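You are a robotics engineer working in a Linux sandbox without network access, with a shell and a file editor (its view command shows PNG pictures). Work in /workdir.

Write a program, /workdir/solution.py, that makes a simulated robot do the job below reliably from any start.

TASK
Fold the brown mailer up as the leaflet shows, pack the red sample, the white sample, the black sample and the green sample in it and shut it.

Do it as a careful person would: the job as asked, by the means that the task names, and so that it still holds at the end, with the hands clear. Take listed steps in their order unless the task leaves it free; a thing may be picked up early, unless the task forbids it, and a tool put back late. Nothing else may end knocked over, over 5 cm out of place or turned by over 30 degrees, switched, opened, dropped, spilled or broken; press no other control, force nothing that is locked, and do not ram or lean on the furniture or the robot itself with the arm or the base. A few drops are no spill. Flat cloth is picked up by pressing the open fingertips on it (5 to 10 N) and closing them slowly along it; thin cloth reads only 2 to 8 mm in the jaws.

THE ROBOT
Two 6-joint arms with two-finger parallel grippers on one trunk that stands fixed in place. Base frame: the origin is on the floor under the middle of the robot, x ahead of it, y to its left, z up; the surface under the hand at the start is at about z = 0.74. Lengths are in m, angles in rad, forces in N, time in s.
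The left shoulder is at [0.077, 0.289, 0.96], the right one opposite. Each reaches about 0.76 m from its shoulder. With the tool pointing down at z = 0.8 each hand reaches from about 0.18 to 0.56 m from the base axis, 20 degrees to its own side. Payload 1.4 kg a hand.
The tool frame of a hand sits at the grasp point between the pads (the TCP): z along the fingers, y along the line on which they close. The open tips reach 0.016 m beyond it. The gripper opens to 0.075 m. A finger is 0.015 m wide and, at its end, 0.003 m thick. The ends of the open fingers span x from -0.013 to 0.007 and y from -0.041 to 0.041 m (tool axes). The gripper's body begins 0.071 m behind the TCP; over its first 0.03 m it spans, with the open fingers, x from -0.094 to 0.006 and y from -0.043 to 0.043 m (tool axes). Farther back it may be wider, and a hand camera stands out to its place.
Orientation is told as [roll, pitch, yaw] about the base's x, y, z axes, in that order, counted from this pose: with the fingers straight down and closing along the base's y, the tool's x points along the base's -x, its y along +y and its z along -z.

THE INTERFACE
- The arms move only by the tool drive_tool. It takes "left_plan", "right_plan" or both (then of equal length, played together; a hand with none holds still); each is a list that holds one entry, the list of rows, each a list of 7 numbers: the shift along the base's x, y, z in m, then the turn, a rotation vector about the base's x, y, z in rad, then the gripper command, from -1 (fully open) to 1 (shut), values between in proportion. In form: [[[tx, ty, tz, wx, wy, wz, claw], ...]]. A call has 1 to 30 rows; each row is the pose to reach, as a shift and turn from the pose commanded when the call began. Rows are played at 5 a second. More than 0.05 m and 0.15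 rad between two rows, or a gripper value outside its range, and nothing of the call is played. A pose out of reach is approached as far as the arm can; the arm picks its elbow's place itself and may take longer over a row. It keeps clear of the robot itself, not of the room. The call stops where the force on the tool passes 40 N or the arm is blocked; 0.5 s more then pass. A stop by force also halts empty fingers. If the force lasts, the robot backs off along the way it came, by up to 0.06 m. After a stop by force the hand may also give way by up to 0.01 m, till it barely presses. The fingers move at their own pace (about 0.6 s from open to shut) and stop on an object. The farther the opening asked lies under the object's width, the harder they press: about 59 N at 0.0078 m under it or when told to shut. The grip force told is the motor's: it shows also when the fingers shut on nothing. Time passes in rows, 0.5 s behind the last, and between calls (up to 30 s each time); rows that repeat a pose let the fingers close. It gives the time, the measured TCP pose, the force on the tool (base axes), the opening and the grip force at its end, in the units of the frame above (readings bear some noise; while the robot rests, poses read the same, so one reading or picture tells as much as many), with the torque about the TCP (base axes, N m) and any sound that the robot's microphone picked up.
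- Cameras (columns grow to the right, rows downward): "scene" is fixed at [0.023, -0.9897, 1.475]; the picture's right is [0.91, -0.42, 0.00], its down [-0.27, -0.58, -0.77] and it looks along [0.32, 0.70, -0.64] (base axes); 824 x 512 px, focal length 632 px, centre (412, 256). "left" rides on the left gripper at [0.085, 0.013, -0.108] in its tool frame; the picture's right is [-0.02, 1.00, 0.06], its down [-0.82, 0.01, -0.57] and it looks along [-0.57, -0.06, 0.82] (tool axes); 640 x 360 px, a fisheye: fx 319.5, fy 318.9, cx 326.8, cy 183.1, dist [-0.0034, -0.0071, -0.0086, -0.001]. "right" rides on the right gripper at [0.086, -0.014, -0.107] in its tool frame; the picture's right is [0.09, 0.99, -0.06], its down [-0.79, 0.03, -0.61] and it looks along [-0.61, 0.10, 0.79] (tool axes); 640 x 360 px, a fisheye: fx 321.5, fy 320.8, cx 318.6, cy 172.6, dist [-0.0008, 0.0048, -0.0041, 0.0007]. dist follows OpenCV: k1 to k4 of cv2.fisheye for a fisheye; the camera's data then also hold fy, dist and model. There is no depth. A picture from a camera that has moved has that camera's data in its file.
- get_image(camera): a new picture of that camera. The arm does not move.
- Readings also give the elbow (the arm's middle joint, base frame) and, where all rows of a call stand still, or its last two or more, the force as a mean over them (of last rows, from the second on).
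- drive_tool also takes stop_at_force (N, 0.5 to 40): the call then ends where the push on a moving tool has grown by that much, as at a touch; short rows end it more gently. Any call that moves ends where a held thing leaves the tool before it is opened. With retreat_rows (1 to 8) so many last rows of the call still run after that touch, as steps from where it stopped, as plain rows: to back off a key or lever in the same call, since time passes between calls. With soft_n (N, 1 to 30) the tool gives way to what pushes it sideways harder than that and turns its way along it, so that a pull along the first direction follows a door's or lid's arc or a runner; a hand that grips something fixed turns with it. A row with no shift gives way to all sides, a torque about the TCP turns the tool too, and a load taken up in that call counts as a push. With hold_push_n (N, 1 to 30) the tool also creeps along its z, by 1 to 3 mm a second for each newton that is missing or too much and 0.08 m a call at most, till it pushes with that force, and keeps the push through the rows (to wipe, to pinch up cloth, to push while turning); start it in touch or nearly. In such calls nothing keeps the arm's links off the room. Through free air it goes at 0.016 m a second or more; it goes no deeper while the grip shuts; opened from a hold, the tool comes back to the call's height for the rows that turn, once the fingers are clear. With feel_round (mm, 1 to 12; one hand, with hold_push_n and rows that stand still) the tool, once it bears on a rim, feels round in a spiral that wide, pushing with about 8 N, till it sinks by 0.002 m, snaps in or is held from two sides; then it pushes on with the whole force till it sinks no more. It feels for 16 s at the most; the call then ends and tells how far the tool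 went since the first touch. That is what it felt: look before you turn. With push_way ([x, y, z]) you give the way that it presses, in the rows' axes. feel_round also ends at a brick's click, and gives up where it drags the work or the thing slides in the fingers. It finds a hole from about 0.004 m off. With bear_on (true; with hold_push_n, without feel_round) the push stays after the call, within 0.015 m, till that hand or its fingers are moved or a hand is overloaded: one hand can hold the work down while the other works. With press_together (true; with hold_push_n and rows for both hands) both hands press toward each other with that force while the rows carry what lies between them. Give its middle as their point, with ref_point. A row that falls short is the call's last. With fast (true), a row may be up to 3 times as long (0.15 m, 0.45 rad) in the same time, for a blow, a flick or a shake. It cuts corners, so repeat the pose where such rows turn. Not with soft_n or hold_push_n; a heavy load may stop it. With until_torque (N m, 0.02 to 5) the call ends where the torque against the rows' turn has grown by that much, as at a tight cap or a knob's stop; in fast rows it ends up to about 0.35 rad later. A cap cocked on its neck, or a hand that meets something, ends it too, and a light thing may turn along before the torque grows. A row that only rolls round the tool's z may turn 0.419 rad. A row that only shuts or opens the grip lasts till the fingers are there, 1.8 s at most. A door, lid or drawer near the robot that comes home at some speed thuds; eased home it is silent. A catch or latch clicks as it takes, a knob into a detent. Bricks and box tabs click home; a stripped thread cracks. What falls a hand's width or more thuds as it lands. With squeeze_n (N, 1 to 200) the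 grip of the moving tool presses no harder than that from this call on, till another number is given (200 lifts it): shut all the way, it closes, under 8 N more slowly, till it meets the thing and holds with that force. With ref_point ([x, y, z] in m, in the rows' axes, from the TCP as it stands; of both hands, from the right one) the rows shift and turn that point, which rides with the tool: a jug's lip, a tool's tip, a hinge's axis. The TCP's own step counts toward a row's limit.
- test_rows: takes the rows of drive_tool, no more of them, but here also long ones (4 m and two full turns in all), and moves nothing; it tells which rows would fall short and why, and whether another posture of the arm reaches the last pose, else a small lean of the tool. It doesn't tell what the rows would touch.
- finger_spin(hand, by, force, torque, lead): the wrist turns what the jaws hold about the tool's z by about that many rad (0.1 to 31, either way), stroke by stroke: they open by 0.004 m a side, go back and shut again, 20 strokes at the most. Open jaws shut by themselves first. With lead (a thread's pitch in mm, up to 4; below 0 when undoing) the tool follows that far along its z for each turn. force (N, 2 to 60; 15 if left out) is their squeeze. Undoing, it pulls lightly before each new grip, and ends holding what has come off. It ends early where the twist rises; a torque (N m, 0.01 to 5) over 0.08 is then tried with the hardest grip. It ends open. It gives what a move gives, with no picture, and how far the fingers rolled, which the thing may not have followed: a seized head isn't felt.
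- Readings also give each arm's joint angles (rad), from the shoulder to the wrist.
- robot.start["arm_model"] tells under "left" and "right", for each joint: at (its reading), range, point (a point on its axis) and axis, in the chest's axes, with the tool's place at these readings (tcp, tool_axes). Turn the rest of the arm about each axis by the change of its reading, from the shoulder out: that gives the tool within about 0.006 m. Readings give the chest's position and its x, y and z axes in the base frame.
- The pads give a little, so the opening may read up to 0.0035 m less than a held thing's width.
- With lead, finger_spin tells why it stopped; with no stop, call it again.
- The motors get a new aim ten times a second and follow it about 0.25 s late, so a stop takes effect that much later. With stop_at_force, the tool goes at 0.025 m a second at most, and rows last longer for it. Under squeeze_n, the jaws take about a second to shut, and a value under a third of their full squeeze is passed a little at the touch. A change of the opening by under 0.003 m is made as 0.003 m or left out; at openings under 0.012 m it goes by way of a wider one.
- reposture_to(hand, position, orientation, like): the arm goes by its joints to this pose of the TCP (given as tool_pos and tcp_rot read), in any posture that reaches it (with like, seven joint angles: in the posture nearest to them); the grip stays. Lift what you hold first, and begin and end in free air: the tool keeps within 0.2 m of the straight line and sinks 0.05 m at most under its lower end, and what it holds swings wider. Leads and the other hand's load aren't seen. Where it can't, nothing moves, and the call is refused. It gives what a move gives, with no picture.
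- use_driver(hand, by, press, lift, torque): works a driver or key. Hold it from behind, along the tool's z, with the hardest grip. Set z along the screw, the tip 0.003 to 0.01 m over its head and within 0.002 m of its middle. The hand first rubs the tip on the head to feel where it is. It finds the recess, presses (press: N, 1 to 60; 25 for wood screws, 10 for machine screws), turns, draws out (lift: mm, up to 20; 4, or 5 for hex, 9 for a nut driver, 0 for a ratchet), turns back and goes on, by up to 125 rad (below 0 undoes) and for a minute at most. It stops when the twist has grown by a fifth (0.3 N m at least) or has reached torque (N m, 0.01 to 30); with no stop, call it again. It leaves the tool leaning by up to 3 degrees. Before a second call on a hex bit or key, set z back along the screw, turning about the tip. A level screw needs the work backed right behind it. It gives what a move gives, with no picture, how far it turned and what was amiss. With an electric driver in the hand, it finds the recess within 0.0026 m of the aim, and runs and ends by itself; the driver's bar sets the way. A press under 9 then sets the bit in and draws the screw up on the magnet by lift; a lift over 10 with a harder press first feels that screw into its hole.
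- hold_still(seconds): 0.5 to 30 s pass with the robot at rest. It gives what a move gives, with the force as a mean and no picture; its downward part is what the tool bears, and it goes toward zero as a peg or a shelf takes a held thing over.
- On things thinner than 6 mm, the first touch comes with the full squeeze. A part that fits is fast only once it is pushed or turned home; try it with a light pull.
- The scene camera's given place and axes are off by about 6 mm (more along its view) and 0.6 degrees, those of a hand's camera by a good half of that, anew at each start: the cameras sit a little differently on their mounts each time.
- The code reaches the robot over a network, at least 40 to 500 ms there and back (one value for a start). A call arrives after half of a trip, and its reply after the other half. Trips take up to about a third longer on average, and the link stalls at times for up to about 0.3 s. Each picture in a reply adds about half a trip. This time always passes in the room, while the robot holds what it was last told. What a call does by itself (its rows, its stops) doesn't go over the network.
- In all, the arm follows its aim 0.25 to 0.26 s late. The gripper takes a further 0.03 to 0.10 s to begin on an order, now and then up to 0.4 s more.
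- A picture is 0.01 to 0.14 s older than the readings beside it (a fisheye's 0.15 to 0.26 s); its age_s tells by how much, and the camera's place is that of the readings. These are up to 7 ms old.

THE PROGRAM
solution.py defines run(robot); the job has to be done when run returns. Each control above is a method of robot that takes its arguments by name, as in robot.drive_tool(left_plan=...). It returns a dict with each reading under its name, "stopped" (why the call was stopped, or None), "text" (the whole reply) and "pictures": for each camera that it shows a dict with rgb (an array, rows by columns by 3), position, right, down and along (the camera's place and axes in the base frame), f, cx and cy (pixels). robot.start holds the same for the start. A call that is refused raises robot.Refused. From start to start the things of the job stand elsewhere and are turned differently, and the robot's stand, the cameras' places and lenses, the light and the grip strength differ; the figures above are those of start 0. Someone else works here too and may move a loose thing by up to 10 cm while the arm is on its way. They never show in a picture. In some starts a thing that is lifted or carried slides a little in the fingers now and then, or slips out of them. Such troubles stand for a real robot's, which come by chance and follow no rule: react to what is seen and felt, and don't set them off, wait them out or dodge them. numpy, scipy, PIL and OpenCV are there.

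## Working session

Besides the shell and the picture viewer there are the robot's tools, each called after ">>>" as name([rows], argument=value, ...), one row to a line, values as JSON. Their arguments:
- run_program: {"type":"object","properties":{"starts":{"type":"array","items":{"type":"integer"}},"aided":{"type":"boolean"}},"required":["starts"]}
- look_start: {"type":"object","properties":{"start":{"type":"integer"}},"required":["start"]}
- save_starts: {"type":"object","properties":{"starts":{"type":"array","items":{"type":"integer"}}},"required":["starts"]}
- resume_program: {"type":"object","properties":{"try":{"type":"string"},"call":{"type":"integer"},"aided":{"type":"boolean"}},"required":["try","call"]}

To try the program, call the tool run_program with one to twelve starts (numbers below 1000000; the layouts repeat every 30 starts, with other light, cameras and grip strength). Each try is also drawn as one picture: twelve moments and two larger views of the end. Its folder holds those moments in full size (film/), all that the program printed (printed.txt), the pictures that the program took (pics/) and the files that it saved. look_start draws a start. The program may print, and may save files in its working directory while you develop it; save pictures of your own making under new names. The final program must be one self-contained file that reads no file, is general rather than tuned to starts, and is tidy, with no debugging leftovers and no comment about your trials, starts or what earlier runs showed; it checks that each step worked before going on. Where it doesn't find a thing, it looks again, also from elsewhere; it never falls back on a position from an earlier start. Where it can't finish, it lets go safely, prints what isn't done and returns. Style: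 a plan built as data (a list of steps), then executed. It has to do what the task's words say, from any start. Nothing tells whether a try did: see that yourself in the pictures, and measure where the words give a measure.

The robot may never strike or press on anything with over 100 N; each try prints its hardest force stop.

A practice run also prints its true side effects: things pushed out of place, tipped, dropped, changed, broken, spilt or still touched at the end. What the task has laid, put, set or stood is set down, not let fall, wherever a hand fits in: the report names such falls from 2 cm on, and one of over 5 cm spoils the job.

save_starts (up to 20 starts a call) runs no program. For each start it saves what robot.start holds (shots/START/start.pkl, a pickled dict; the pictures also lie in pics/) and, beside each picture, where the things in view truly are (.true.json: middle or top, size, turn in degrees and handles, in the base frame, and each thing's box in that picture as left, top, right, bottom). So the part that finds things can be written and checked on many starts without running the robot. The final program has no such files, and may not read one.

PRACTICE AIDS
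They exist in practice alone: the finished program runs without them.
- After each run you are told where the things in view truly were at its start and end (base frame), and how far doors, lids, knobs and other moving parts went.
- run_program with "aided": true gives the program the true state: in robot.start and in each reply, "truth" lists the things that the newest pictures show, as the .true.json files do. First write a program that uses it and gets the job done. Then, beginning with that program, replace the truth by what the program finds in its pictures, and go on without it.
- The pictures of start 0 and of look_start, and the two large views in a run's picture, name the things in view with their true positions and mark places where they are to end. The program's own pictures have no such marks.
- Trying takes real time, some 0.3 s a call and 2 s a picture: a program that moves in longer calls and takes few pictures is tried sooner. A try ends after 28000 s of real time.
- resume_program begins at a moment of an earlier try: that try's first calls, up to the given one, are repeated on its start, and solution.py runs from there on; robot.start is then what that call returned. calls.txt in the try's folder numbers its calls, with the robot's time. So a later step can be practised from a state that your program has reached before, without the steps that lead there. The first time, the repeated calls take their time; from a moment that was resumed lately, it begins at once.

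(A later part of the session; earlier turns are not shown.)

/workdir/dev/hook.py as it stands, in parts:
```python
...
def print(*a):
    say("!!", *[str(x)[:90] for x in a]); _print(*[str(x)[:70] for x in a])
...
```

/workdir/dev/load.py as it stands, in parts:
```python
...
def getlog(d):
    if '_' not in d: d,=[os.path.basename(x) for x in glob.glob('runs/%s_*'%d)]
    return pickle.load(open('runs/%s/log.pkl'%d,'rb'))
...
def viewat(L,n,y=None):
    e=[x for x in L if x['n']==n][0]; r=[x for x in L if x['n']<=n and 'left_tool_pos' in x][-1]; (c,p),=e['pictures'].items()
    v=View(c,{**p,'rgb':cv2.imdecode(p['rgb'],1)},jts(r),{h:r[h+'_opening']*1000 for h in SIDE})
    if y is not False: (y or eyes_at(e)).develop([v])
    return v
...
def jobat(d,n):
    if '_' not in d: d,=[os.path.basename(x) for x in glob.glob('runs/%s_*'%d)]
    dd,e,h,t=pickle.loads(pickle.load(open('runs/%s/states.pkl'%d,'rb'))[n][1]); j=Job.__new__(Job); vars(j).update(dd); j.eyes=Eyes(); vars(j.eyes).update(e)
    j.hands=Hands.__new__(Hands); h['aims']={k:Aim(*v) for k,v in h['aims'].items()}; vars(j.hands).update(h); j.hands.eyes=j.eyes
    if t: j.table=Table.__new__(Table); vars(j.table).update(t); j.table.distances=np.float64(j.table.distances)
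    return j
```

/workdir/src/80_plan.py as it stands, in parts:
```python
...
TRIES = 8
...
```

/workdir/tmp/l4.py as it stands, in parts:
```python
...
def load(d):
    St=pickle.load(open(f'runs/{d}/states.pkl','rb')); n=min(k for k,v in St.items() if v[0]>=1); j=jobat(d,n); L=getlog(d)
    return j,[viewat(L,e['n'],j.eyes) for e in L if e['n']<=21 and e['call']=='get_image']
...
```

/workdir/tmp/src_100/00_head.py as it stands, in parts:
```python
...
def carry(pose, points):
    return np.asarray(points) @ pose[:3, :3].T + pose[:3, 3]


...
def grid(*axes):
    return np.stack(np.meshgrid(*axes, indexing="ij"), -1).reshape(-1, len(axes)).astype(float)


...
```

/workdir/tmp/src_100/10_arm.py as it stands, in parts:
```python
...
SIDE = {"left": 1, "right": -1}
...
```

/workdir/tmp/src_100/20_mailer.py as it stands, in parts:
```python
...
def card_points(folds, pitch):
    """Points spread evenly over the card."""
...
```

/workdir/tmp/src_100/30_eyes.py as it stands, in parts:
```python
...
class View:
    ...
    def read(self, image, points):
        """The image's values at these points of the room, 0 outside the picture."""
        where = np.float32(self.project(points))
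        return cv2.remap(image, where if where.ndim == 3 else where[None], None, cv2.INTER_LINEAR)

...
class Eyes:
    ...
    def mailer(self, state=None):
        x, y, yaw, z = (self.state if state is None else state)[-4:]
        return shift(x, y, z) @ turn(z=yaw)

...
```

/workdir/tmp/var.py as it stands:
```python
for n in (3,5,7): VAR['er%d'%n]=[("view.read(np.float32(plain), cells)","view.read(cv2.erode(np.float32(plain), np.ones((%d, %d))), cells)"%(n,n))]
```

View /workdir/tmp/a.png

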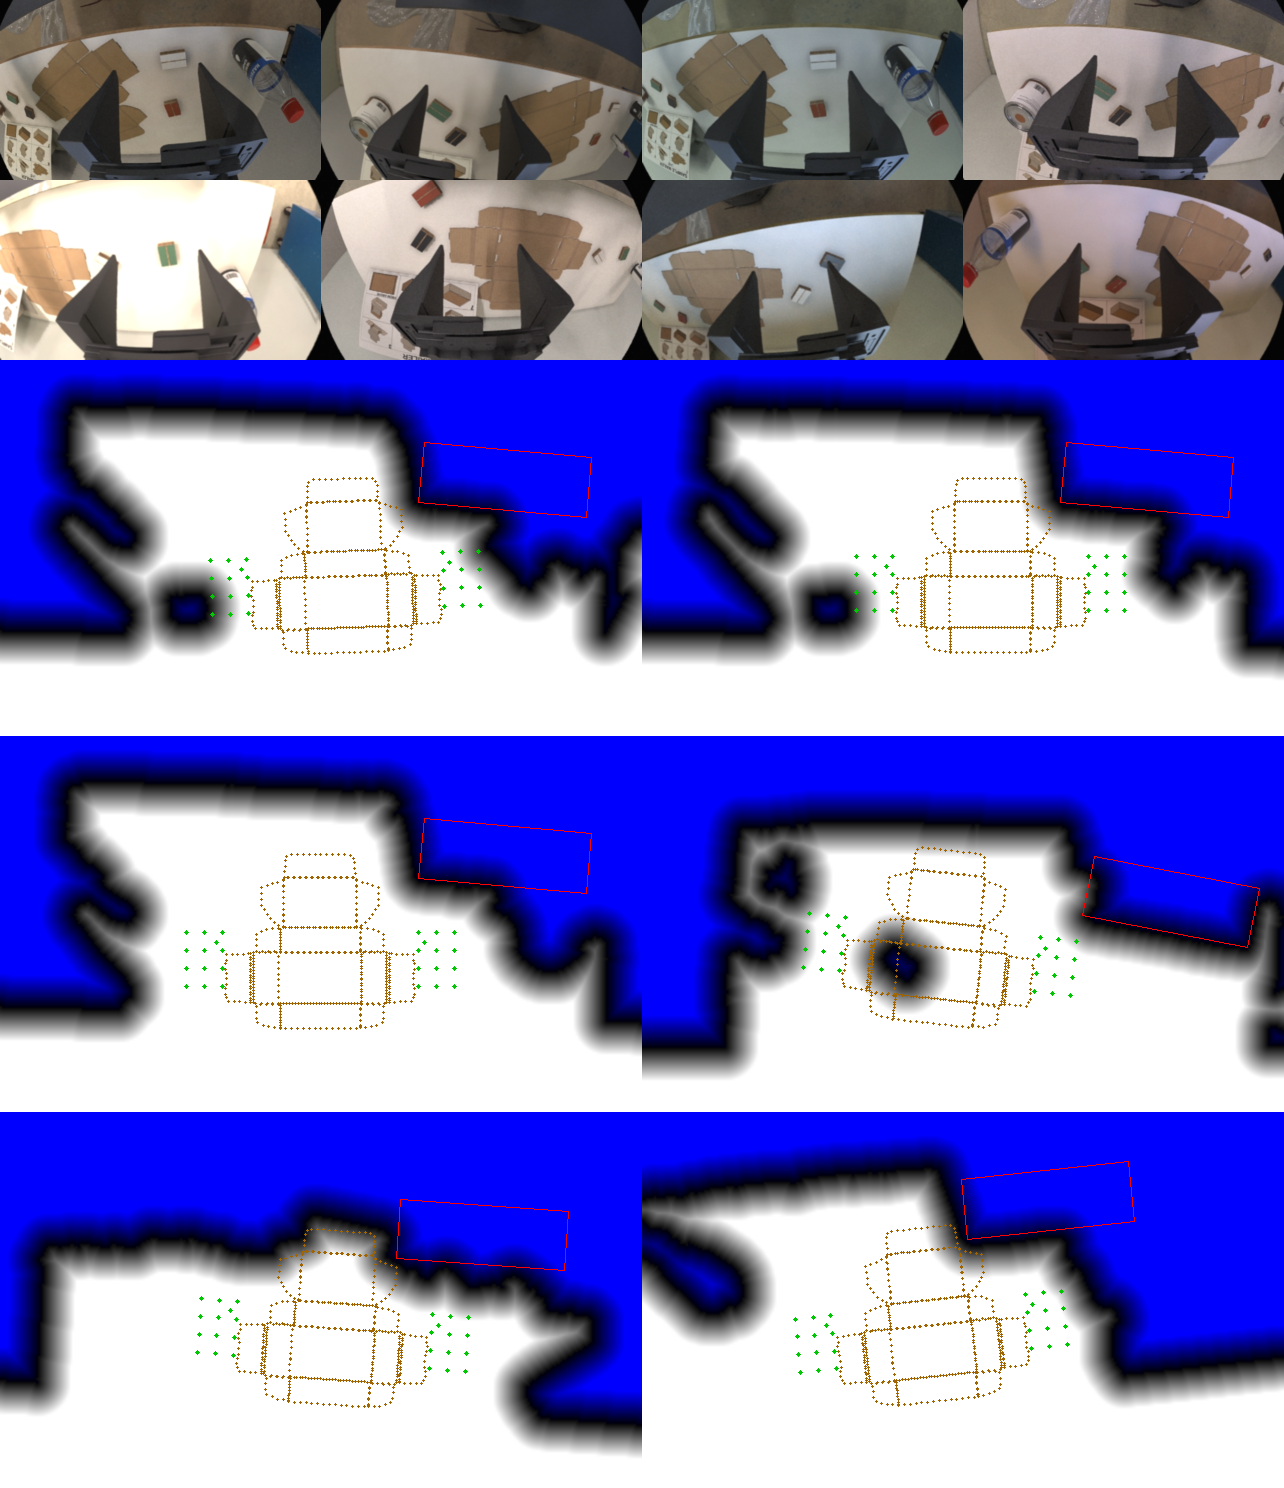

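```bash
cd /workdir && cat > tmp/l7.py <<'E'
import sys; A_=sys.argv[1:]
import os; os.environ['OMP_NUM_THREADS']='1'
exec(open('/workdir/dev/load.py').read())
cv2.setNumThreads(1)
D={}
for d in sorted(glob.glob('runs/0[6-9]*')+glob.glob('runs/1*')):
    if os.path.exists(d+'/out.txt') and ' 0 find the mailer and the' in open(d+'/out.txt').read() and 'Not done: find' not in open(d+'/out.txt').read(): D[int(d.split('start')[1])]=d[5:]
def one(s):
    d=D[s]; St=pickle.load(open(f'runs/{d}/states.pkl','rb')); n=min(n for n,v in St.items() if v[0]>=1); j=jobat(d,n)
    L=getlog(d); V=[viewat(L,e['n'],j.eyes) for e in L if e['n']<=n and e['call']=='get_image'][:13]; V=[v for v in V if v.camera in SIDE]
    card=carry(j.eyes.mailer(),card_points({},12)); P=grid(range(300,700,12),range(-150,300,12),[j.eyes.table]); P=P[cKDTree(card).query(P)[0]>30]; tr=cKDTree(card); card=card[tr.query_ball_point(card,26,return_length=True)>=13]; o=[]
    for Q in (P,card):
        w=sum(v.read(v.clear,Q)[0] for v in V); t=sum(v.read(v.tint*v.clear[...,None],Q)[0] for v in V)[w>1]/w[w>1,None]
        o+=[*np.percentile(t[:,1],[5,50,95]),*np.percentile(t[:,0],[5,95])]
    return o
from multiprocessing import Pool
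S=sorted(D); R=np.array(Pool().map(one,S))*100; r=R[:,2]-R[:,0]
print(len(S),np.percentile(r,[10,50,80,90]))
for i in np.argsort(-r)[:14]: print(S[i],np.int32(R[i]))
print(np.percentile(R,[0,10,50,90,100],0))
E
python tmp/l7.py
```

```text
112 [ 3.5  8.3 15.1 20.9]
153 [ -8   9  30 -62  16  31  35  57 -90 -31]
11 [-11   3  26 -76   4  31  42  48 -61 -37]
50 [ -5   0  24 -79   0  33  36  40 -75 -46]
20 [ -7   0  22 -79   0  28  30  35 -67 -40]
104 [ -8   8  16 -57  -2  18  30  38 -48  -8]
6 [ -7   7  17 -45   5  28  33  40 -69 -31]
101 [ -1   0  22 -73  -2  38  43  45 -59 -44]
131 [ -1   0  22 -87  -4  40  46  49 -69 -48]
144 [-11   3  10 -57  -1  31  39  48 -68 -43]
2 [ -6   0  14 -54  -6  26  30  36 -63 -39]
1 [  0   1  20 -60  -4  31  34  36 -80 -53]
26 [ -9   3  11 -46   1  25  30  39 -57 -23]
140 [ -1   0  18 -83  -2  39  43  46 -76 -53]
121 [ -1   0  18 -42  -3  41  44  46 -55 -32]
[[ -11.7   -4.2   -0.1  -89.9  -15.5   11.4   28.9   30.9 -106.4  -63.2]
 [  -7.    -0.6    1.8  -73.7   -9.5   26.9   32.4   36.   -86.   -54.6]
 [  -2.     0.3    5.3  -49.8   -4.    32.5   37.    40.2  -69.5  -41.5]
 [  -0.8    3.4   16.7  -35.     0.4   37.5   42.4   46.6  -55.9  -29.8]
 [   0.4    9.6   30.5  -27.1   16.7   41.2   47.    57.1  -48.9   -8.2]]
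```

```bash
cd /workdir && dev/build
```

```text
(no output)
```

>>> run_program(starts=[151,153,171,157,158,159,160,161,162,163,166,167], aided=true)

```text
start 151: the program ran to its end; ended at 831 s after 395 calls; force stops 0; side effects: none; picture: runs/101_start151/film.png
truly, at the start (base frame, m): brown mailer middle [0.304, 0.044, 0.739], turned -83.0 degrees; red sample middle [0.472, -0.157, 0.746], turned 152.0 degrees; brown mailer inside top [0.308, 0.044, 0.74], turned -83.0 degrees; white sample middle [0.412, -0.257, 0.746], turned 75.0 degrees; black sample middle [0.478, 0.32, 0.746], turned 55.0 degrees; green sample middle [0.326, 0.365, 0.746], turned -145.0 degrees; brown mailer left back ear middle [0.383, 0.182, 0.739], turned to 0.0 degrees (shut 90.0, open 0.0); brown mailer left wall top middle [0.284, 0.212, 0.739], turned to 0.0 degrees (shut 90.0, open 0.0); brown mailer left outer wall middle [0.288, 0.178, 0.739], turned to 0.0 degrees (shut 90.0, open 0.0); brown mailer left inner wall middle [0.28, 0.246, 0.739], turned to 0.0 degrees (shut 90.0, open 0.0); brown mailer right front ear middle [0.225, -0.095, 0.739], turned to -0.0 degrees (shut 90.0, open 0.0); brown mailer right outer wall middle [0.32, -0.09, 0.739], turned to 0.0 degrees (shut 90.0, open 0.0); brown mailer left lid wing middle [0.48, 0.181, 0.739], turned to 0.0 degrees (shut 90.0, open 0.0); brown mailer front wall middle [0.209, 0.033, 0.739], turned to 0.0 degrees (shut 90.0, open 0.0); brown mailer right wall top middle [0.324, -0.125, 0.739], turned to 0.0 degrees (shut 90.0, open 0.0); brown mailer left front ear middle [0.195, 0.16, 0.739], turned to -0.0 degrees (shut 90.0, open 0.0)
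truly, at the end (base frame, m): brown mailer left wall top middle [0.379, 0.102, 0.802], turned to 89.1 degrees (shut 90.0, open 0.0); brown mailer right wall top middle [0.388, -0.098, 0.802], turned to 87.3 degrees (shut 90.0, open 0.0); brown mailer left lid wing middle [0.38, 0.093, 0.776], turned to 91.8 degrees (shut 90.0, open 0.0); brown mailer right lid wing middle [0.387, -0.089, 0.776], turned to 91.5 degrees (shut 90.0, open 0.0); brown mailer left outer wall middle [0.379, 0.106, 0.77], turned to 89.6 degrees (shut 90.0, open 0.0); brown mailer right outer wall middle [0.388, -0.101, 0.77], turned to 89.6 degrees (shut 90.0, open 0.0); brown mailer left inner wall middle [0.379, 0.098, 0.771], turned to 90.2 degrees (shut 90.0, open 0.0); brown mailer right inner wall middle [0.388, -0.094, 0.771], turned to 92.1 degrees (shut 90.0, open 0.0); brown mailer lid middle [0.384, 0.002, 0.799], turned to 90.9 degrees (shut 90.0, open 0.0); brown mailer front wall middle [0.319, -0.001, 0.77], turned to 89.2 degrees (shut 90.0, open 0.0); brown mailer tuck flap middle [0.322, -0.001, 0.769], turned to 88.7 degrees (shut 90.0, open 0.0); brown mailer back wall middle [0.447, 0.005, 0.77], turned to 91.2 degrees (shut 90.0, open 0.0); leaflet middle [0.681, -0.316, 0.87], turned -88.0 degrees
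truly, parts that move: brown mailer left back ear turns from 90 (shut) to 0 (open) degrees: 0 at the start, 0 to 90.5 on the way, 89.6 at the end; brown mailer left wall top turns from 90 (shut) to 0 (open) degrees: 0 at the start, 0 to 98 on the way, 89.1 at the end; brown mailer left outer wall turns from 90 (shut) to 0 (open) degrees: 0 at the start, 0 to 90.4 on the way, 89.6 at the end; brown mailer left inner wall turns from 90 (shut) to 0 (open) degrees: 0 at the start, 0 to 111 on the way, 90.2 at the end; brown mailer right front ear turns from 90 (shut) to 0 (open) degrees: -0 at the start, -0 to 91 on the way, 89.6 at the end; brown mailer right outer wall turns from 90 (shut) to 0 (open) degrees: 0 at the start, 0 to 90.3 on the way, 89.6 at the end; brown mailer left lid wing turns from 90 (shut) to 0 (open) degrees: 0 at the start, -0.2 to 172 on the way, 91.8 at the end; brown mailer front wall turns from 90 (shut) to 0 (open) degrees: 0 at the start, 0 to 92.1 on the way, 89.2 at the end
move samples out of the way: the white sample is not where it was seen
move samples out of the way: the white sample is not in the fingers
The mailer is folded, packed and shut.

start 153: the program ran to its end; ended at 889 s after 422 calls; force stops 0; side effects: none; picture: runs/101_start153/film.png
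truly, at the start (base frame, m): brown mailer middle [0.397, -0.002, 0.733], turned -102.0 degrees; red sample middle [0.539, -0.301, 0.74], turned -39.0 degrees; brown mailer inside top [0.401, -0.002, 0.734], turned -102.0 degrees; white sample middle [0.499, 0.277, 0.74], turned -39.0 degrees; black sample middle [0.399, 0.39, 0.74], turned -125.0 degrees; green sample middle [0.45, -0.414, 0.74], turned 31.0 degrees; brown mailer right front ear middle [0.278, -0.107, 0.733], turned to -0.0 degrees (shut 90.0, open 0.0); brown mailer right outer wall middle [0.369, -0.134, 0.733], turned to 0.0 degrees (shut 90.0, open 0.0); brown mailer right wall top middle [0.361, -0.168, 0.733], turned to 0.0 degrees (shut 90.0, open 0.0); brown mailer right inner wall middle [0.354, -0.201, 0.733], turned to 0.0 degrees (shut 90.0, open 0.0); brown mailer front wall middle [0.304, 0.019, 0.733], turned to 0.0 degrees (shut 90.0, open 0.0); brown mailer right back ear middle [0.462, -0.147, 0.733], turned to 0.0 degrees (shut 90.0, open 0.0); brown mailer back wall middle [0.491, -0.022, 0.733], turned to -0.0 degrees (shut 90.0, open 0.0); brown mailer left front ear middle [0.333, 0.144, 0.733], turned to -0.0 degrees (shut 90.0, open 0.0); brown mailer right lid wing middle [0.559, -0.155, 0.733], turned to 0.0 degrees (shut 90.0, open 0.0); brown mailer left outer wall middle [0.426, 0.13, 0.733], turned to 0.0 degrees (shut 90.0, open 0.0)
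truly, at the end (base frame, m): brown mailer middle [0.392, -0.019, 0.733], turned -93.0 degrees; red sample middle [0.428, -0.061, 0.743], turned 86.0 degrees; brown mailer inside top [0.396, -0.02, 0.734], turned -93.0 degrees; white sample middle [0.428, 0.025, 0.743], turned -89.0 degrees; black sample middle [0.367, 0.03, 0.743], turned -89.0 degrees; green sample middle [0.371, -0.058, 0.743], turned -96.0 degrees; brown mailer right lid wing middle [0.425, -0.114, 0.859], turned to 88.7 degrees (shut 90.0, open 0.0); brown mailer right wall top middle [0.387, -0.119, 0.796], turned to 87.6 degrees (shut 90.0, open 0.0); brown mailer right outer wall middle [0.387, -0.123, 0.765], turned to 89.6 degrees (shut 90.0, open 0.0); brown mailer right inner wall middle [0.387, -0.116, 0.765], turned to 91.7 degrees (shut 90.0, open 0.0); brown mailer left wall top middle [0.397, 0.081, 0.796], turned to 88.8 degrees (shut 90.0, open 0.0); brown mailer left lid wing middle [0.434, 0.07, 0.859], turned to 91.4 degrees (shut 90.0, open 0.0); brown mailer left outer wall middle [0.397, 0.084, 0.765], turned to 89.6 degrees (shut 90.0, open 0.0); brown mailer left inner wall middle [0.397, 0.077, 0.765], turned to 90.6 degrees (shut 90.0, open 0.0); brown mailer tuck flap middle [0.431, -0.021, 0.94], turned to 44.8 degrees (shut 90.0, open 0.0); white spirit bottle middle [0.291, -0.559, 0.855], turned 115.0 degrees
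truly, parts that move: brown mailer right front ear turns from 90 (shut) to 0 (open) degrees: -0 at the start, -0 to 90.7 on the way, 89.6 at the end; brown mailer right outer wall turns from 90 (shut) to 0 (open) degrees: 0 at the start, 0 to 90.3 on the way, 89.6 at the end; brown mailer right wall top turns from 90 (shut) to 0 (open) degrees: 0 at the start, 0 to 97.6 on the way, 87.6 at the end; brown mailer right inner wall turns from 90 (shut) to 0 (open) degrees: 0 at the start, 0 to 105.3 on the way, 91.7 at the end; brown mailer front wall turns from 90 (shut) to 0 (open) degrees: 0 at the start, 0 to 91.8 on the way, 89.5 at the end; brown mailer right back ear turns from 90 (shut) to 0 (open) degrees: 0 at the start, 0 to 91.1 on the way, 89.6 at the end; brown mailer back wall turns from 90 (shut) to 0 (open) degrees: -0 at the start, -0 to 90.6 on the way, 90.6 at the end; brown mailer left front ear turns from 90 (shut) to 0 (open) degrees: -0 at the start, -0 to 93.2 on the way, 89.6 at the end
pack the white sample: it does not look done
fold the wings and the flap: it does not look done
fold the wings and the flap: the lid is not in the fingers
fold the wings and the flap: the lid is not in the fingers
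fold the wings and the flap: the lid is not in the fingers
fold the wings and the flap: the lid is not in the fingers
fold the wings and the flap: the lid is not in the fingers
fold the wings and the flap: the lid is not in the fingers
fold the wings and the flap: the lid is not in the fingers
Not done: fold the wings and the flap; shut the lid

start 171: the program ran to its end; ended at 853 s after 357 calls; force stops 0; side effects: none; picture: runs/101_start171/film.png
truly, at the start (base frame, m): brown mailer middle [0.388, 0.019, 0.742], turned -107.0 degrees; red sample middle [0.429, 0.331, 0.749], turned -162.0 degrees; brown mailer inside top [0.392, 0.017, 0.743], turned -107.0 degrees; white sample middle [0.278, -0.354, 0.749], turned -44.0 degrees; black sample middle [0.31, -0.26, 0.749], turned 48.0 degrees; green sample middle [0.304, 0.377, 0.749], turned 18.0 degrees; brown mailer left front ear middle [0.337, 0.169, 0.742], turned to -0.0 degrees (shut 90.0, open 0.0); brown mailer front wall middle [0.297, 0.047, 0.742], turned to 0.0 degrees (shut 90.0, open 0.0); brown mailer right outer wall middle [0.348, -0.11, 0.742], turned to 0.0 degrees (shut 90.0, open 0.0); brown mailer right wall top middle [0.338, -0.144, 0.742], turned to 0.0 degrees (shut 90.0, open 0.0); brown mailer right inner wall middle [0.327, -0.176, 0.742], turned to 0.0 degrees (shut 90.0, open 0.0); brown mailer right front ear middle [0.26, -0.076, 0.742], turned to -0.0 degrees (shut 90.0, open 0.0); brown mailer left outer wall middle [0.429, 0.147, 0.742], turned to 0.0 degrees (shut 90.0, open 0.0); brown mailer left wall top middle [0.439, 0.181, 0.742], turned to 0.0 degrees (shut 90.0, open 0.0); brown mailer right back ear middle [0.44, -0.132, 0.742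], turned to 0.0 degrees (shut 90.0, open 0.0); brown mailer left inner wall middle [0.449, 0.213, 0.742], turned to 0.0 degrees (shut 90.0, open 0.0)
truly, at the end (base frame, m): brown mailer left wall top middle [0.375, 0.081, 0.805], turned to 88.6 degrees (shut 90.0, open 0.0); brown mailer right wall top middle [0.369, -0.119, 0.805], turned to 88.6 degrees (shut 90.0, open 0.0); brown mailer right front ear middle [0.333, -0.118, 0.773], turned to 89.6 degrees (shut 90.0, open 0.0); brown mailer left lid wing middle [0.374, 0.072, 0.779], turned to 92.6 degrees (shut 90.0, open 0.0); brown mailer right lid wing middle [0.369, -0.11, 0.779], turned to 92.4 degrees (shut 90.0, open 0.0); brown mailer left outer wall middle [0.375, 0.085, 0.774], turned to 89.6 degrees (shut 90.0, open 0.0); brown mailer right outer wall middle [0.368, -0.122, 0.774], turned to 89.6 degrees (shut 90.0, open 0.0); brown mailer left inner wall middle [0.374, 0.077, 0.774], turned to 90.8 degrees (shut 90.0, open 0.0); brown mailer right inner wall middle [0.369, -0.115, 0.774], turned to 90.8 degrees (shut 90.0, open 0.0); brown mailer lid middle [0.372, -0.019, 0.803], turned to 91.0 degrees (shut 90.0, open 0.0); brown mailer front wall middle [0.307, -0.017, 0.773], turned to 89.2 degrees (shut 90.0, open 0.0); brown mailer tuck flap middle [0.31, -0.017, 0.772], turned to 88.6 degrees (shut 90.0, open 0.0); brown mailer back wall middle [0.435, -0.021, 0.774], turned to 91.2 degrees (shut 90.0, open 0.0); leaflet middle [0.589, -0.412, 0.873], turned -76.0 degrees
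truly, parts that move: brown mailer left front ear turns from 90 (shut) to 0 (open) degrees: -0 at the start, -0 to 91.6 on the way, 89.6 at the end; brown mailer front wall turns from 90 (shut) to 0 (open) degrees: 0 at the start, 0 to 91.5 on the way, 89.2 at the end; brown mailer right outer wall turns from 90 (shut) to 0 (open) degrees: 0 at the start, 0 to 90.4 on the way, 89.6 at the end; brown mailer right wall top turns from 90 (shut) to 0 (open) degrees: 0 at the start, -0.1 to 97.6 on the way, 88.6 at the end; brown mailer right inner wall turns from 90 (shut) to 0 (open) degrees: 0 at the start, 0 to 109.6 on the way, 90.8 at the end; brown mailer right front ear turns from 90 (shut) to 0 (open) degrees: -0 at the start, -0 to 90.6 on the way, 89.6 at the end; brown mailer left outer wall turns from 90 (shut) to 0 (open) degrees: 0 at the start, 0 to 90.4 on the way, 89.6 at the end; brown mailer left wall top turns from 90 (shut) to 0 (open) degrees: 0 at the start, 0 to 98 on the way, 88.6 at the end
The mailer is folded, packed and shut.

start 157: the program ran to its end; ended at 819 s after 383 calls; force stops 0; side effects: none; picture: runs/101_start157/film.png
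truly, at the start (base frame, m): brown mailer middle [0.419, -0.027, 0.746], turned 30.0 degrees; red sample middle [0.522, 0.307, 0.754], turned 15.0 degrees; brown mailer inside top [0.417, -0.024, 0.748], turned 30.0 degrees; white sample middle [0.377, -0.329, 0.754], turned -123.0 degrees; black sample middle [0.479, -0.343, 0.754], turned 32.0 degrees; green sample middle [0.321, 0.362, 0.754], turned 27.0 degrees; brown mailer left wall top middle [0.272, -0.112, 0.746], turned to 0.0 degrees (shut 90.0, open 0.0); brown mailer left outer wall middle [0.302, -0.094, 0.746], turned to 0.0 degrees (shut 90.0, open 0.0); brown mailer left front ear middle [0.355, -0.173, 0.746], turned to -0.0 degrees (shut 90.0, open 0.0); brown mailer left inner wall middle [0.242, -0.129, 0.746], turned to 0.0 degrees (shut 90.0, open 0.0); brown mailer left back ear middle [0.261, -0.009, 0.746], turned to 0.0 degrees (shut 90.0, open 0.0); brown mailer left lid wing middle [0.224, 0.081, 0.746], turned to 0.0 degrees (shut 90.0, open 0.0); brown mailer lid middle [0.325, 0.137, 0.746], turned to -0.0 degrees (shut 90.0, open 0.0); brown mailer front wall middle [0.467, -0.11, 0.746], turned to 0.0 degrees (shut 90.0, open 0.0); brown mailer back wall middle [0.371, 0.056, 0.746], turned to -0.0 degrees (shut 90.0, open 0.0); brown mailer tuck flap middle [0.28, 0.216, 0.746], turned to -0.0 degrees (shut 90.0, open 0.0)
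truly, at the end (base frame, m): brown mailer left wall top middle [0.388, 0.1, 0.809], turned to 89.5 degrees (shut 90.0, open 0.0); brown mailer right wall top middle [0.387, -0.1, 0.809], turned to 90.6 degrees (shut 90.0, open 0.0); brown mailer left lid wing middle [0.388, 0.091, 0.783], turned to 91.7 degrees (shut 90.0, open 0.0); brown mailer right lid wing middle [0.387, -0.092, 0.783], turned to 91.6 degrees (shut 90.0, open 0.0); brown mailer left outer wall middle [0.388, 0.103, 0.778], turned to 89.6 degrees (shut 90.0, open 0.0); brown mailer right outer wall middle [0.387, -0.104, 0.778], turned to 89.6 degrees (shut 90.0, open 0.0); brown mailer left inner wall middle [0.388, 0.096, 0.778], turned to 89.9 degrees (shut 90.0, open 0.0); brown mailer right inner wall middle [0.387, -0.097, 0.778], turned to 88.8 degrees (shut 90.0, open 0.0); brown mailer lid middle [0.388, 0.0, 0.807], turned to 90.9 degrees (shut 90.0, open 0.0); brown mailer front wall middle [0.323, 0.0, 0.778], turned to 89.2 degrees (shut 90.0, open 0.0); brown mailer tuck flap middle [0.326, 0.0, 0.777], turned to 88.7 degrees (shut 90.0, open 0.0); brown mailer back wall middle [0.451, -0.001, 0.778], turned to 91.2 degrees (shut 90.0, open 0.0)
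truly, parts that move: brown mailer left wall top turns from 90 (shut) to 0 (open) degrees: 0 at the start, 0 to 98 on the way, 89.5 at the end; brown mailer left outer wall turns from 90 (shut) to 0 (open) degrees: 0 at the start, 0 to 90.4 on the way, 89.6 at the end; brown mailer left front ear turns from 90 (shut) to 0 (open) degrees: -0 at the start, -0 to 96 on the way, 89.6 at the end; brown mailer left inner wall turns from 90 (shut) to 0 (open) degrees: 0 at the start, 0 to 110.3 on the way, 89.9 at the end; brown mailer left back ear turns from 90 (shut) to 0 (open) degrees: 0 at the start, 0 to 92.5 on the way, 89.6 at the end; brown mailer left lid wing turns from 90 (shut) to 0 (open) degrees: 0 at the start, 0 to 172 on the way, 91.7 at the end; brown mailer lid turns from 90 (shut) to 0 (open) degrees: -0 at the start, -1.2 to 90.9 on the way, 90.9 at the end; brown mailer front wall turns from 90 (shut) to 0 (open) degrees: 0 at the start, 0 to 92 on the way, 89.2 at the end
move samples out of the way: the red sample is not where it was seen
pack the red sample: the red sample is not where it was seen
The mailer is folded, packed and shut.

start 158: the program ran to its end; ended at 665 s after 322 calls; force stops 0; side effects: none; picture: runs/101_start158/film.png
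truly, at the start (base frame, m): brown mailer middle [0.391, -0.007, 0.748], turned -92.0 degrees; red sample middle [0.28, 0.346, 0.756], turned 0.0 degrees; brown mailer inside top [0.395, -0.007, 0.75], turned -92.0 degrees; white sample middle [0.41, -0.377, 0.756], turned -148.0 degrees; black sample middle [0.283, -0.264, 0.756], turned 177.0 degrees; green sample middle [0.507, 0.285, 0.756], turned -67.0 degrees; brown mailer left front ear middle [0.302, 0.125, 0.748], turned to -0.0 degrees (shut 90.0, open 0.0); brown mailer left outer wall middle [0.396, 0.128, 0.748], turned to 0.0 degrees (shut 90.0, open 0.0); brown mailer left wall top middle [0.397, 0.163, 0.748], turned to 0.0 degrees (shut 90.0, open 0.0); brown mailer left inner wall middle [0.398, 0.197, 0.748], turned to 0.0 degrees (shut 90.0, open 0.0); brown mailer front wall middle [0.296, -0.003, 0.748], turned to 0.0 degrees (shut 90.0, open 0.0); brown mailer right front ear middle [0.293, -0.132, 0.748], turned to -0.0 degrees (shut 90.0, open 0.0); brown mailer left back ear middle [0.49, 0.119, 0.748], turned to 0.0 degrees (shut 90.0, open 0.0); brown mailer right outer wall middle [0.387, -0.142, 0.748], turned to 0.0 degrees (shut 90.0, open 0.0); brown mailer right wall top middle [0.386, -0.176, 0.748], turned to 0.0 degrees (shut 90.0, open 0.0); brown mailer back wall middle [0.487, -0.01, 0.748], turned to -0.0 degrees (shut 90.0, open 0.0)
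truly, at the end (base frame, m): brown mailer left wall top middle [0.383, 0.102, 0.811], turned to 89.5 degrees (shut 90.0, open 0.0); brown mailer right wall top middle [0.386, -0.098, 0.812], turned to 83.4 degrees (shut 90.0, open 0.0); brown mailer left lid wing middle [0.383, 0.093, 0.785], turned to 91.3 degrees (shut 90.0, open 0.0); brown mailer right lid wing middle [0.385, -0.089, 0.785], turned to 91.2 degrees (shut 90.0, open 0.0); brown mailer left outer wall middle [0.383, 0.106, 0.78], turned to 89.6 degrees (shut 90.0, open 0.0); brown mailer left inner wall middle [0.383, 0.098, 0.78], turned to 89.9 degrees (shut 90.0, open 0.0); brown mailer right inner wall middle [0.386, -0.094, 0.781], turned to 95.9 degrees (shut 90.0, open 0.0); brown mailer right outer wall middle [0.386, -0.101, 0.78], turned to 89.6 degrees (shut 90.0, open 0.0); brown mailer lid middle [0.385, 0.002, 0.809], turned to 90.9 degrees (shut 90.0, open 0.0); brown mailer front wall middle [0.32, 0.001, 0.78], turned to 89.2 degrees (shut 90.0, open 0.0); brown mailer tuck flap middle [0.323, 0.001, 0.779], turned to 88.7 degrees (shut 90.0, open 0.0); brown mailer back wall middle [0.448, 0.003, 0.78], turned to 91.2 degrees (shut 90.0, open 0.0); glue bottle middle [0.235, -0.505, 0.834], turned 45.0 degrees
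truly, parts that move: brown mailer left front ear turns from 90 (shut) to 0 (open) degrees: -0 at the start, -0 to 97.4 on the way, 89.6 at the end; brown mailer left outer wall turns from 90 (shut) to 0 (open) degrees: 0 at the start, 0 to 90.4 on the way, 89.6 at the end; brown mailer left wall top turns from 90 (shut) to 0 (open) degrees: 0 at the start, 0 to 98.1 on the way, 89.5 at the end; brown mailer left inner wall turns from 90 (shut) to 0 (open) degrees: 0 at the start, 0 to 108.9 on the way, 89.9 at the end; brown mailer front wall turns from 90 (shut) to 0 (open) degrees: 0 at the start, 0 to 92.1 on the way, 89.2 at the end; brown mailer right front ear turns from 90 (shut) to 0 (open) degrees: -0 at the start, -0 to 91.1 on the way, 89.6 at the end; brown mailer left back ear turns from 90 (shut) to 0 (open) degrees: 0 at the start, 0 to 91.3 on the way, 89.6 at the end; brown mailer right outer wall turns from 90 (shut) to 0 (open) degrees: 0 at the start, 0 to 90.3 on the way, 89.6 at the end
The mailer is folded, packed and shut.

start 159: the program ran to its end; ended at 873 s after 432 calls; force stops 0; side effects: none; picture: runs/101_start159/film.png
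truly, at the start (base frame, m): brown mailer middle [0.505, 0.1, 0.741], turned 120.0 degrees; red sample middle [0.451, -0.322, 0.749], turned 121.0 degrees; brown mailer inside top [0.502, 0.098, 0.743], turned 120.0 degrees; white sample middle [0.582, 0.322, 0.749], turned 9.0 degrees; black sample middle [0.428, 0.502, 0.749], turned 165.0 degrees; green sample middle [0.423, -0.209, 0.749], turned 39.0 degrees; brown mailer tuck flap middle [0.262, -0.038, 0.741], turned to -0.0 degrees (shut 90.0, open 0.0); brown mailer lid middle [0.341, 0.006, 0.741], turned to 0.0 degrees (shut 90.0, open 0.0); brown mailer left lid wing middle [0.396, -0.095, 0.741], turned to 0.0 degrees (shut 90.0, open 0.0); brown mailer right lid wing middle [0.283, 0.106, 0.741], turned to 0.0 degrees (shut 90.0, open 0.0); brown mailer back wall middle [0.422, 0.053, 0.741], turned to -0.0 degrees (shut 90.0, open 0.0); brown mailer left back ear middle [0.487, -0.059, 0.741], turned to 0.0 degrees (shut 90.0, open 0.0); brown mailer right back ear middle [0.36, 0.165, 0.741], turned to 0.0 degrees (shut 90.0, open 0.0); brown mailer left outer wall middle [0.572, -0.018, 0.741], turned to 0.0 degrees (shut 90.0, open 0.0); brown mailer left wall top middle [0.589, -0.048, 0.741], turned to 0.0 degrees (shut 90.0, open 0.0); brown mailer right outer wall middle [0.439, 0.217, 0.741], turned to 0.0 degrees (shut 90.0, open 0.0)
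truly, at the end (base frame, m): brown mailer left wall top middle [0.384, 0.101, 0.804], turned to 89.1 degrees (shut 90.0, open 0.0); brown mailer right wall top middle [0.403, -0.099, 0.805], turned to 88.2 degrees (shut 90.0, open 0.0); brown mailer left lid wing middle [0.385, 0.092, 0.779], turned to 91.4 degrees (shut 90.0, open 0.0); brown mailer left outer wall middle [0.383, 0.104, 0.773], turned to 89.6 degrees (shut 90.0, open 0.0); brown mailer left inner wall middle [0.384, 0.097, 0.773], turned to 90.2 degrees (shut 90.0, open 0.0); brown mailer right lid wing middle [0.403, -0.09, 0.779], turned to 91.2 degrees (shut 90.0, open 0.0); brown mailer right outer wall middle [0.404, -0.102, 0.773], turned to 89.6 degrees (shut 90.0, open 0.0); brown mailer right inner wall middle [0.403, -0.095, 0.774], turned to 91.1 degrees (shut 90.0, open 0.0); brown mailer lid middle [0.394, 0.001, 0.802], turned to 91.0 degrees (shut 90.0, open 0.0); brown mailer front wall middle [0.329, -0.006, 0.773], turned to 89.2 degrees (shut 90.0, open 0.0); brown mailer tuck flap middle [0.333, -0.005, 0.772], turned to 88.6 degrees (shut 90.0, open 0.0); brown mailer back wall middle [0.457, 0.007, 0.773], turned to 91.1 degrees (shut 90.0, open 0.0); leaflet middle [0.698, -0.341, 0.873], turned -77.0 degrees; glue bottle middle [0.401, -0.55, 0.827], turned -107.0 degrees
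truly, parts that move: brown mailer tuck flap turns from 90 (shut) to 0 (open) degrees: -0 at the start, -0 to 104.3 on the way, 88.6 at the end; brown mailer lid turns from 90 (shut) to 0 (open) degrees: 0 at the start, -1.3 to 91 on the way, 91 at the end; brown mailer left lid wing turns from 90 (shut) to 0 (open) degrees: 0 at the start, 0 to 172 on the way, 91.4 at the end; brown mailer right lid wing turns from 90 (shut) to 0 (open) degrees: 0 at the start, 0 to 172 on the way, 91.2 at the end; brown mailer back wall turns from 90 (shut) to 0 (open) degrees: -0 at the start, -0 to 91.1 on the way, 91.1 at the end; brown mailer left back ear turns from 90 (shut) to 0 (open) degrees: 0 at the start, 0 to 90.9 on the way, 89.6 at the end; brown mailer right back ear turns from 90 (shut) to 0 (open) degrees: 0 at the start, 0 to 90.4 on the way, 89.6 at the end; brown mailer left outer wall turns from 90 (shut) to 0 (open) degrees: 0 at the start, 0 to 90.3 on the way, 89.6 at the end
fold the right front ear: it does not look done
The mailer is folded, packed and shut.

start 160: the program ran to its end; ended at 671 s after 320 calls; force stops 0; side effects: none; picture: runs/101_start160/film.png
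truly, at the start (base frame, m): brown mailer middle [0.379, -0.068, 0.74], turned -82.0 degrees; red sample middle [0.585, -0.349, 0.747], turned -45.0 degrees; brown mailer inside top [0.383, -0.067, 0.741], turned -82.0 degrees; white sample middle [0.614, 0.158, 0.747], turned 21.0 degrees; black sample middle [0.425, -0.436, 0.747], turned -11.0 degrees; green sample middle [0.484, 0.313, 0.747], turned 55.0 degrees; brown mailer left wall top middle [0.355, 0.101, 0.74], turned to 0.0 degrees (shut 90.0, open 0.0); brown mailer left inner wall middle [0.35, 0.135, 0.74], turned to 0.0 degrees (shut 90.0, open 0.0); brown mailer left outer wall middle [0.36, 0.066, 0.74], turned to 0.0 degrees (shut 90.0, open 0.0); brown mailer left front ear middle [0.267, 0.046, 0.74], turned to -0.0 degrees (shut 90.0, open 0.0); brown mailer left back ear middle [0.454, 0.073, 0.74], turned to 0.0 degrees (shut 90.0, open 0.0); brown mailer front wall middle [0.285, -0.081, 0.74], turned to 0.0 degrees (shut 90.0, open 0.0); brown mailer right front ear middle [0.304, -0.208, 0.74], turned to -0.0 degrees (shut 90.0, open 0.0); brown mailer right outer wall middle [0.398, -0.201, 0.74], turned to 0.0 degrees (shut 90.0, open 0.0); brown mailer back wall middle [0.474, -0.054, 0.74], turned to -0.0 degrees (shut 90.0, open 0.0); brown mailer right wall top middle [0.403, -0.236, 0.74], turned to 0.0 degrees (shut 90.0, open 0.0)
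truly, at the end (base frame, m): brown mailer left wall top middle [0.383, 0.098, 0.803], turned to 89.9 degrees (shut 90.0, open 0.0); brown mailer right wall top middle [0.388, -0.103, 0.803], turned to 88.4 degrees (shut 90.0, open 0.0); brown mailer left lid wing middle [0.383, 0.089, 0.777], turned to 91.4 degrees (shut 90.0, open 0.0); brown mailer right lid wing middle [0.388, -0.094, 0.777], turned to 91.5 degrees (shut 90.0, open 0.0); brown mailer left outer wall middle [0.383, 0.101, 0.771], turned to 89.6 degrees (shut 90.0, open 0.0); brown mailer left inner wall middle [0.383, 0.094, 0.772], turned to 89.4 degrees (shut 90.0, open 0.0); brown mailer right outer wall middle [0.388, -0.106, 0.771], turned to 89.6 degrees (shut 90.0, open 0.0); brown mailer right inner wall middle [0.388, -0.099, 0.772], turned to 91.0 degrees (shut 90.0, open 0.0); brown mailer lid middle [0.386, -0.003, 0.8], turned to 90.9 degrees (shut 90.0, open 0.0); brown mailer front wall middle [0.321, -0.004, 0.771], turned to 89.2 degrees (shut 90.0, open 0.0); brown mailer tuck flap middle [0.324, -0.004, 0.77], turned to 88.7 degrees (shut 90.0, open 0.0); brown mailer back wall middle [0.449, -0.001, 0.771], turned to 91.2 degrees (shut 90.0, open 0.0); glue bottle middle [0.361, 0.494, 0.826], turned -125.0 degrees
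truly, parts that move: brown mailer left wall top turns from 90 (shut) to 0 (open) degrees: 0 at the start, 0 to 97.9 on the way, 89.9 at the end; brown mailer left inner wall turns from 90 (shut) to 0 (open) degrees: 0 at the start, 0 to 104.3 on the way, 89.4 at the end; brown mailer left outer wall turns from 90 (shut) to 0 (open) degrees: 0 at the start, 0 to 90.4 on the way, 89.6 at the end; brown mailer left front ear turns from 90 (shut) to 0 (open) degrees: -0 at the start, -0 to 93.3 on the way, 89.6 at the end; brown mailer left back ear turns from 90 (shut) to 0 (open) degrees: 0 at the start, 0 to 91.9 on the way, 89.6 at the end; brown mailer front wall turns from 90 (shut) to 0 (open) degrees: 0 at the start, 0 to 92.1 on the way, 89.2 at the end; brown mailer right front ear turns from 90 (shut) to 0 (open) degrees: -0 at the start, -0 to 90.7 on the way, 89.6 at the end; brown mailer right outer wall turns from 90 (shut) to 0 (open) degrees: 0 at the start, 0 to 90.3 on the way, 89.6 at the end
The mailer is folded, packed and shut.

start 161: the program ran to its end; ended at 752 s after 357 calls; force stops 0; side effects: none; picture: runs/101_start161/film.png
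truly, at the start (base frame, m): brown mailer middle [0.458, -0.049, 0.746], turned -115.0 degrees; red sample middle [0.533, 0.304, 0.753], turned -83.0 degrees; brown mailer inside top [0.462, -0.051, 0.747], turned -115.0 degrees; white sample middle [0.358, -0.312, 0.753], turned -164.0 degrees; black sample middle [0.662, 0.163, 0.753], turned -17.0 degrees; green sample middle [0.546, -0.299, 0.753], turned 141.0 degrees; brown mailer right front ear middle [0.318, -0.125, 0.746], turned to -0.0 degrees (shut 90.0, open 0.0); brown mailer right outer wall middle [0.401, -0.171, 0.746], turned to 0.0 degrees (shut 90.0, open 0.0); brown mailer right wall top middle [0.386, -0.203, 0.746], turned to 0.0 degrees (shut 90.0, open 0.0); brown mailer right inner wall middle [0.371, -0.234, 0.746], turned to 0.0 degrees (shut 90.0, open 0.0); brown mailer left front ear middle [0.428, 0.107, 0.746], turned to -0.0 degrees (shut 90.0, open 0.0); brown mailer front wall middle [0.372, -0.008, 0.746], turned to 0.0 degrees (shut 90.0, open 0.0); brown mailer right back ear middle [0.489, -0.206, 0.746], turned to 0.0 degrees (shut 90.0, open 0.0); brown mailer left outer wall middle [0.516, 0.073, 0.746], turned to 0.0 degrees (shut 90.0, open 0.0); brown mailer left wall top middle [0.531, 0.104, 0.746], turned to 0.0 degrees (shut 90.0, open 0.0); brown mailer back wall middle [0.545, -0.09, 0.746], turned to -0.0 degrees (shut 90.0, open 0.0)
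truly, at the end (base frame, m): brown mailer right wall top middle [0.384, -0.1, 0.809], turned to 89.1 degrees (shut 90.0, open 0.0); brown mailer left wall top middle [0.385, 0.1, 0.809], turned to 89.3 degrees (shut 90.0, open 0.0); brown mailer left front ear middle [0.349, 0.1, 0.777], turned to 89.6 degrees (shut 90.0, open 0.0); brown mailer right lid wing middle [0.384, -0.091, 0.783], turned to 91.4 degrees (shut 90.0, open 0.0); brown mailer left lid wing middle [0.385, 0.091, 0.783], turned to 91.5 degrees (shut 90.0, open 0.0); brown mailer right outer wall middle [0.384, -0.103, 0.778], turned to 89.6 degrees (shut 90.0, open 0.0); brown mailer left outer wall middle [0.385, 0.104, 0.778], turned to 89.6 degrees (shut 90.0, open 0.0); brown mailer right inner wall middle [0.384, -0.096, 0.778], turned to 90.3 degrees (shut 90.0, open 0.0); brown mailer left inner wall middle [0.385, 0.096, 0.778], turned to 90.0 degrees (shut 90.0, open 0.0); brown mailer lid middle [0.385, 0.0, 0.807], turned to 91.0 degrees (shut 90.0, open 0.0); brown mailer front wall middle [0.32, 0.0, 0.777], turned to 89.2 degrees (shut 90.0, open 0.0); brown mailer tuck flap middle [0.323, 0.0, 0.776], turned to 88.6 degrees (shut 90.0, open 0.0); brown mailer back wall middle [0.448, 0.0, 0.778], turned to 91.2 degrees (shut 90.0, open 0.0)
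truly, parts that move: brown mailer right front ear turns from 90 (shut) to 0 (open) degrees: -0 at the start, -0 to 90.4 on the way, 89.6 at the end; brown mailer right outer wall turns from 90 (shut) to 0 (open) degrees: 0 at the start, 0 to 90.3 on the way, 89.6 at the end; brown mailer right wall top turns from 90 (shut) to 0 (open) degrees: 0 at the start, 0 to 98.2 on the way, 89.1 at the end; brown mailer right inner wall turns from 90 (shut) to 0 (open) degrees: 0 at the start, 0 to 109.8 on the way, 90.3 at the end; brown mailer left front ear turns from 90 (shut) to 0 (open) degrees: -0 at the start, -0 to 96 on the way, 89.6 at the end; brown mailer front wall turns from 90 (shut) to 0 (open) degrees: 0 at the start, 0 to 92 on the way, 89.2 at the end; brown mailer right back ear turns from 90 (shut) to 0 (open) degrees: 0 at the start, 0 to 91 on the way, 89.6 at the end; brown mailer left outer wall turns from 90 (shut) to 0 (open) degrees: 0 at the start, 0 to 90.4 on the way, 89.6 at the end
The mailer is folded, packed and shut.

start 162: the program ran to its end; ended at 862 s after 418 calls; force stops 0; side effects: none; picture: runs/101_start162/film.png
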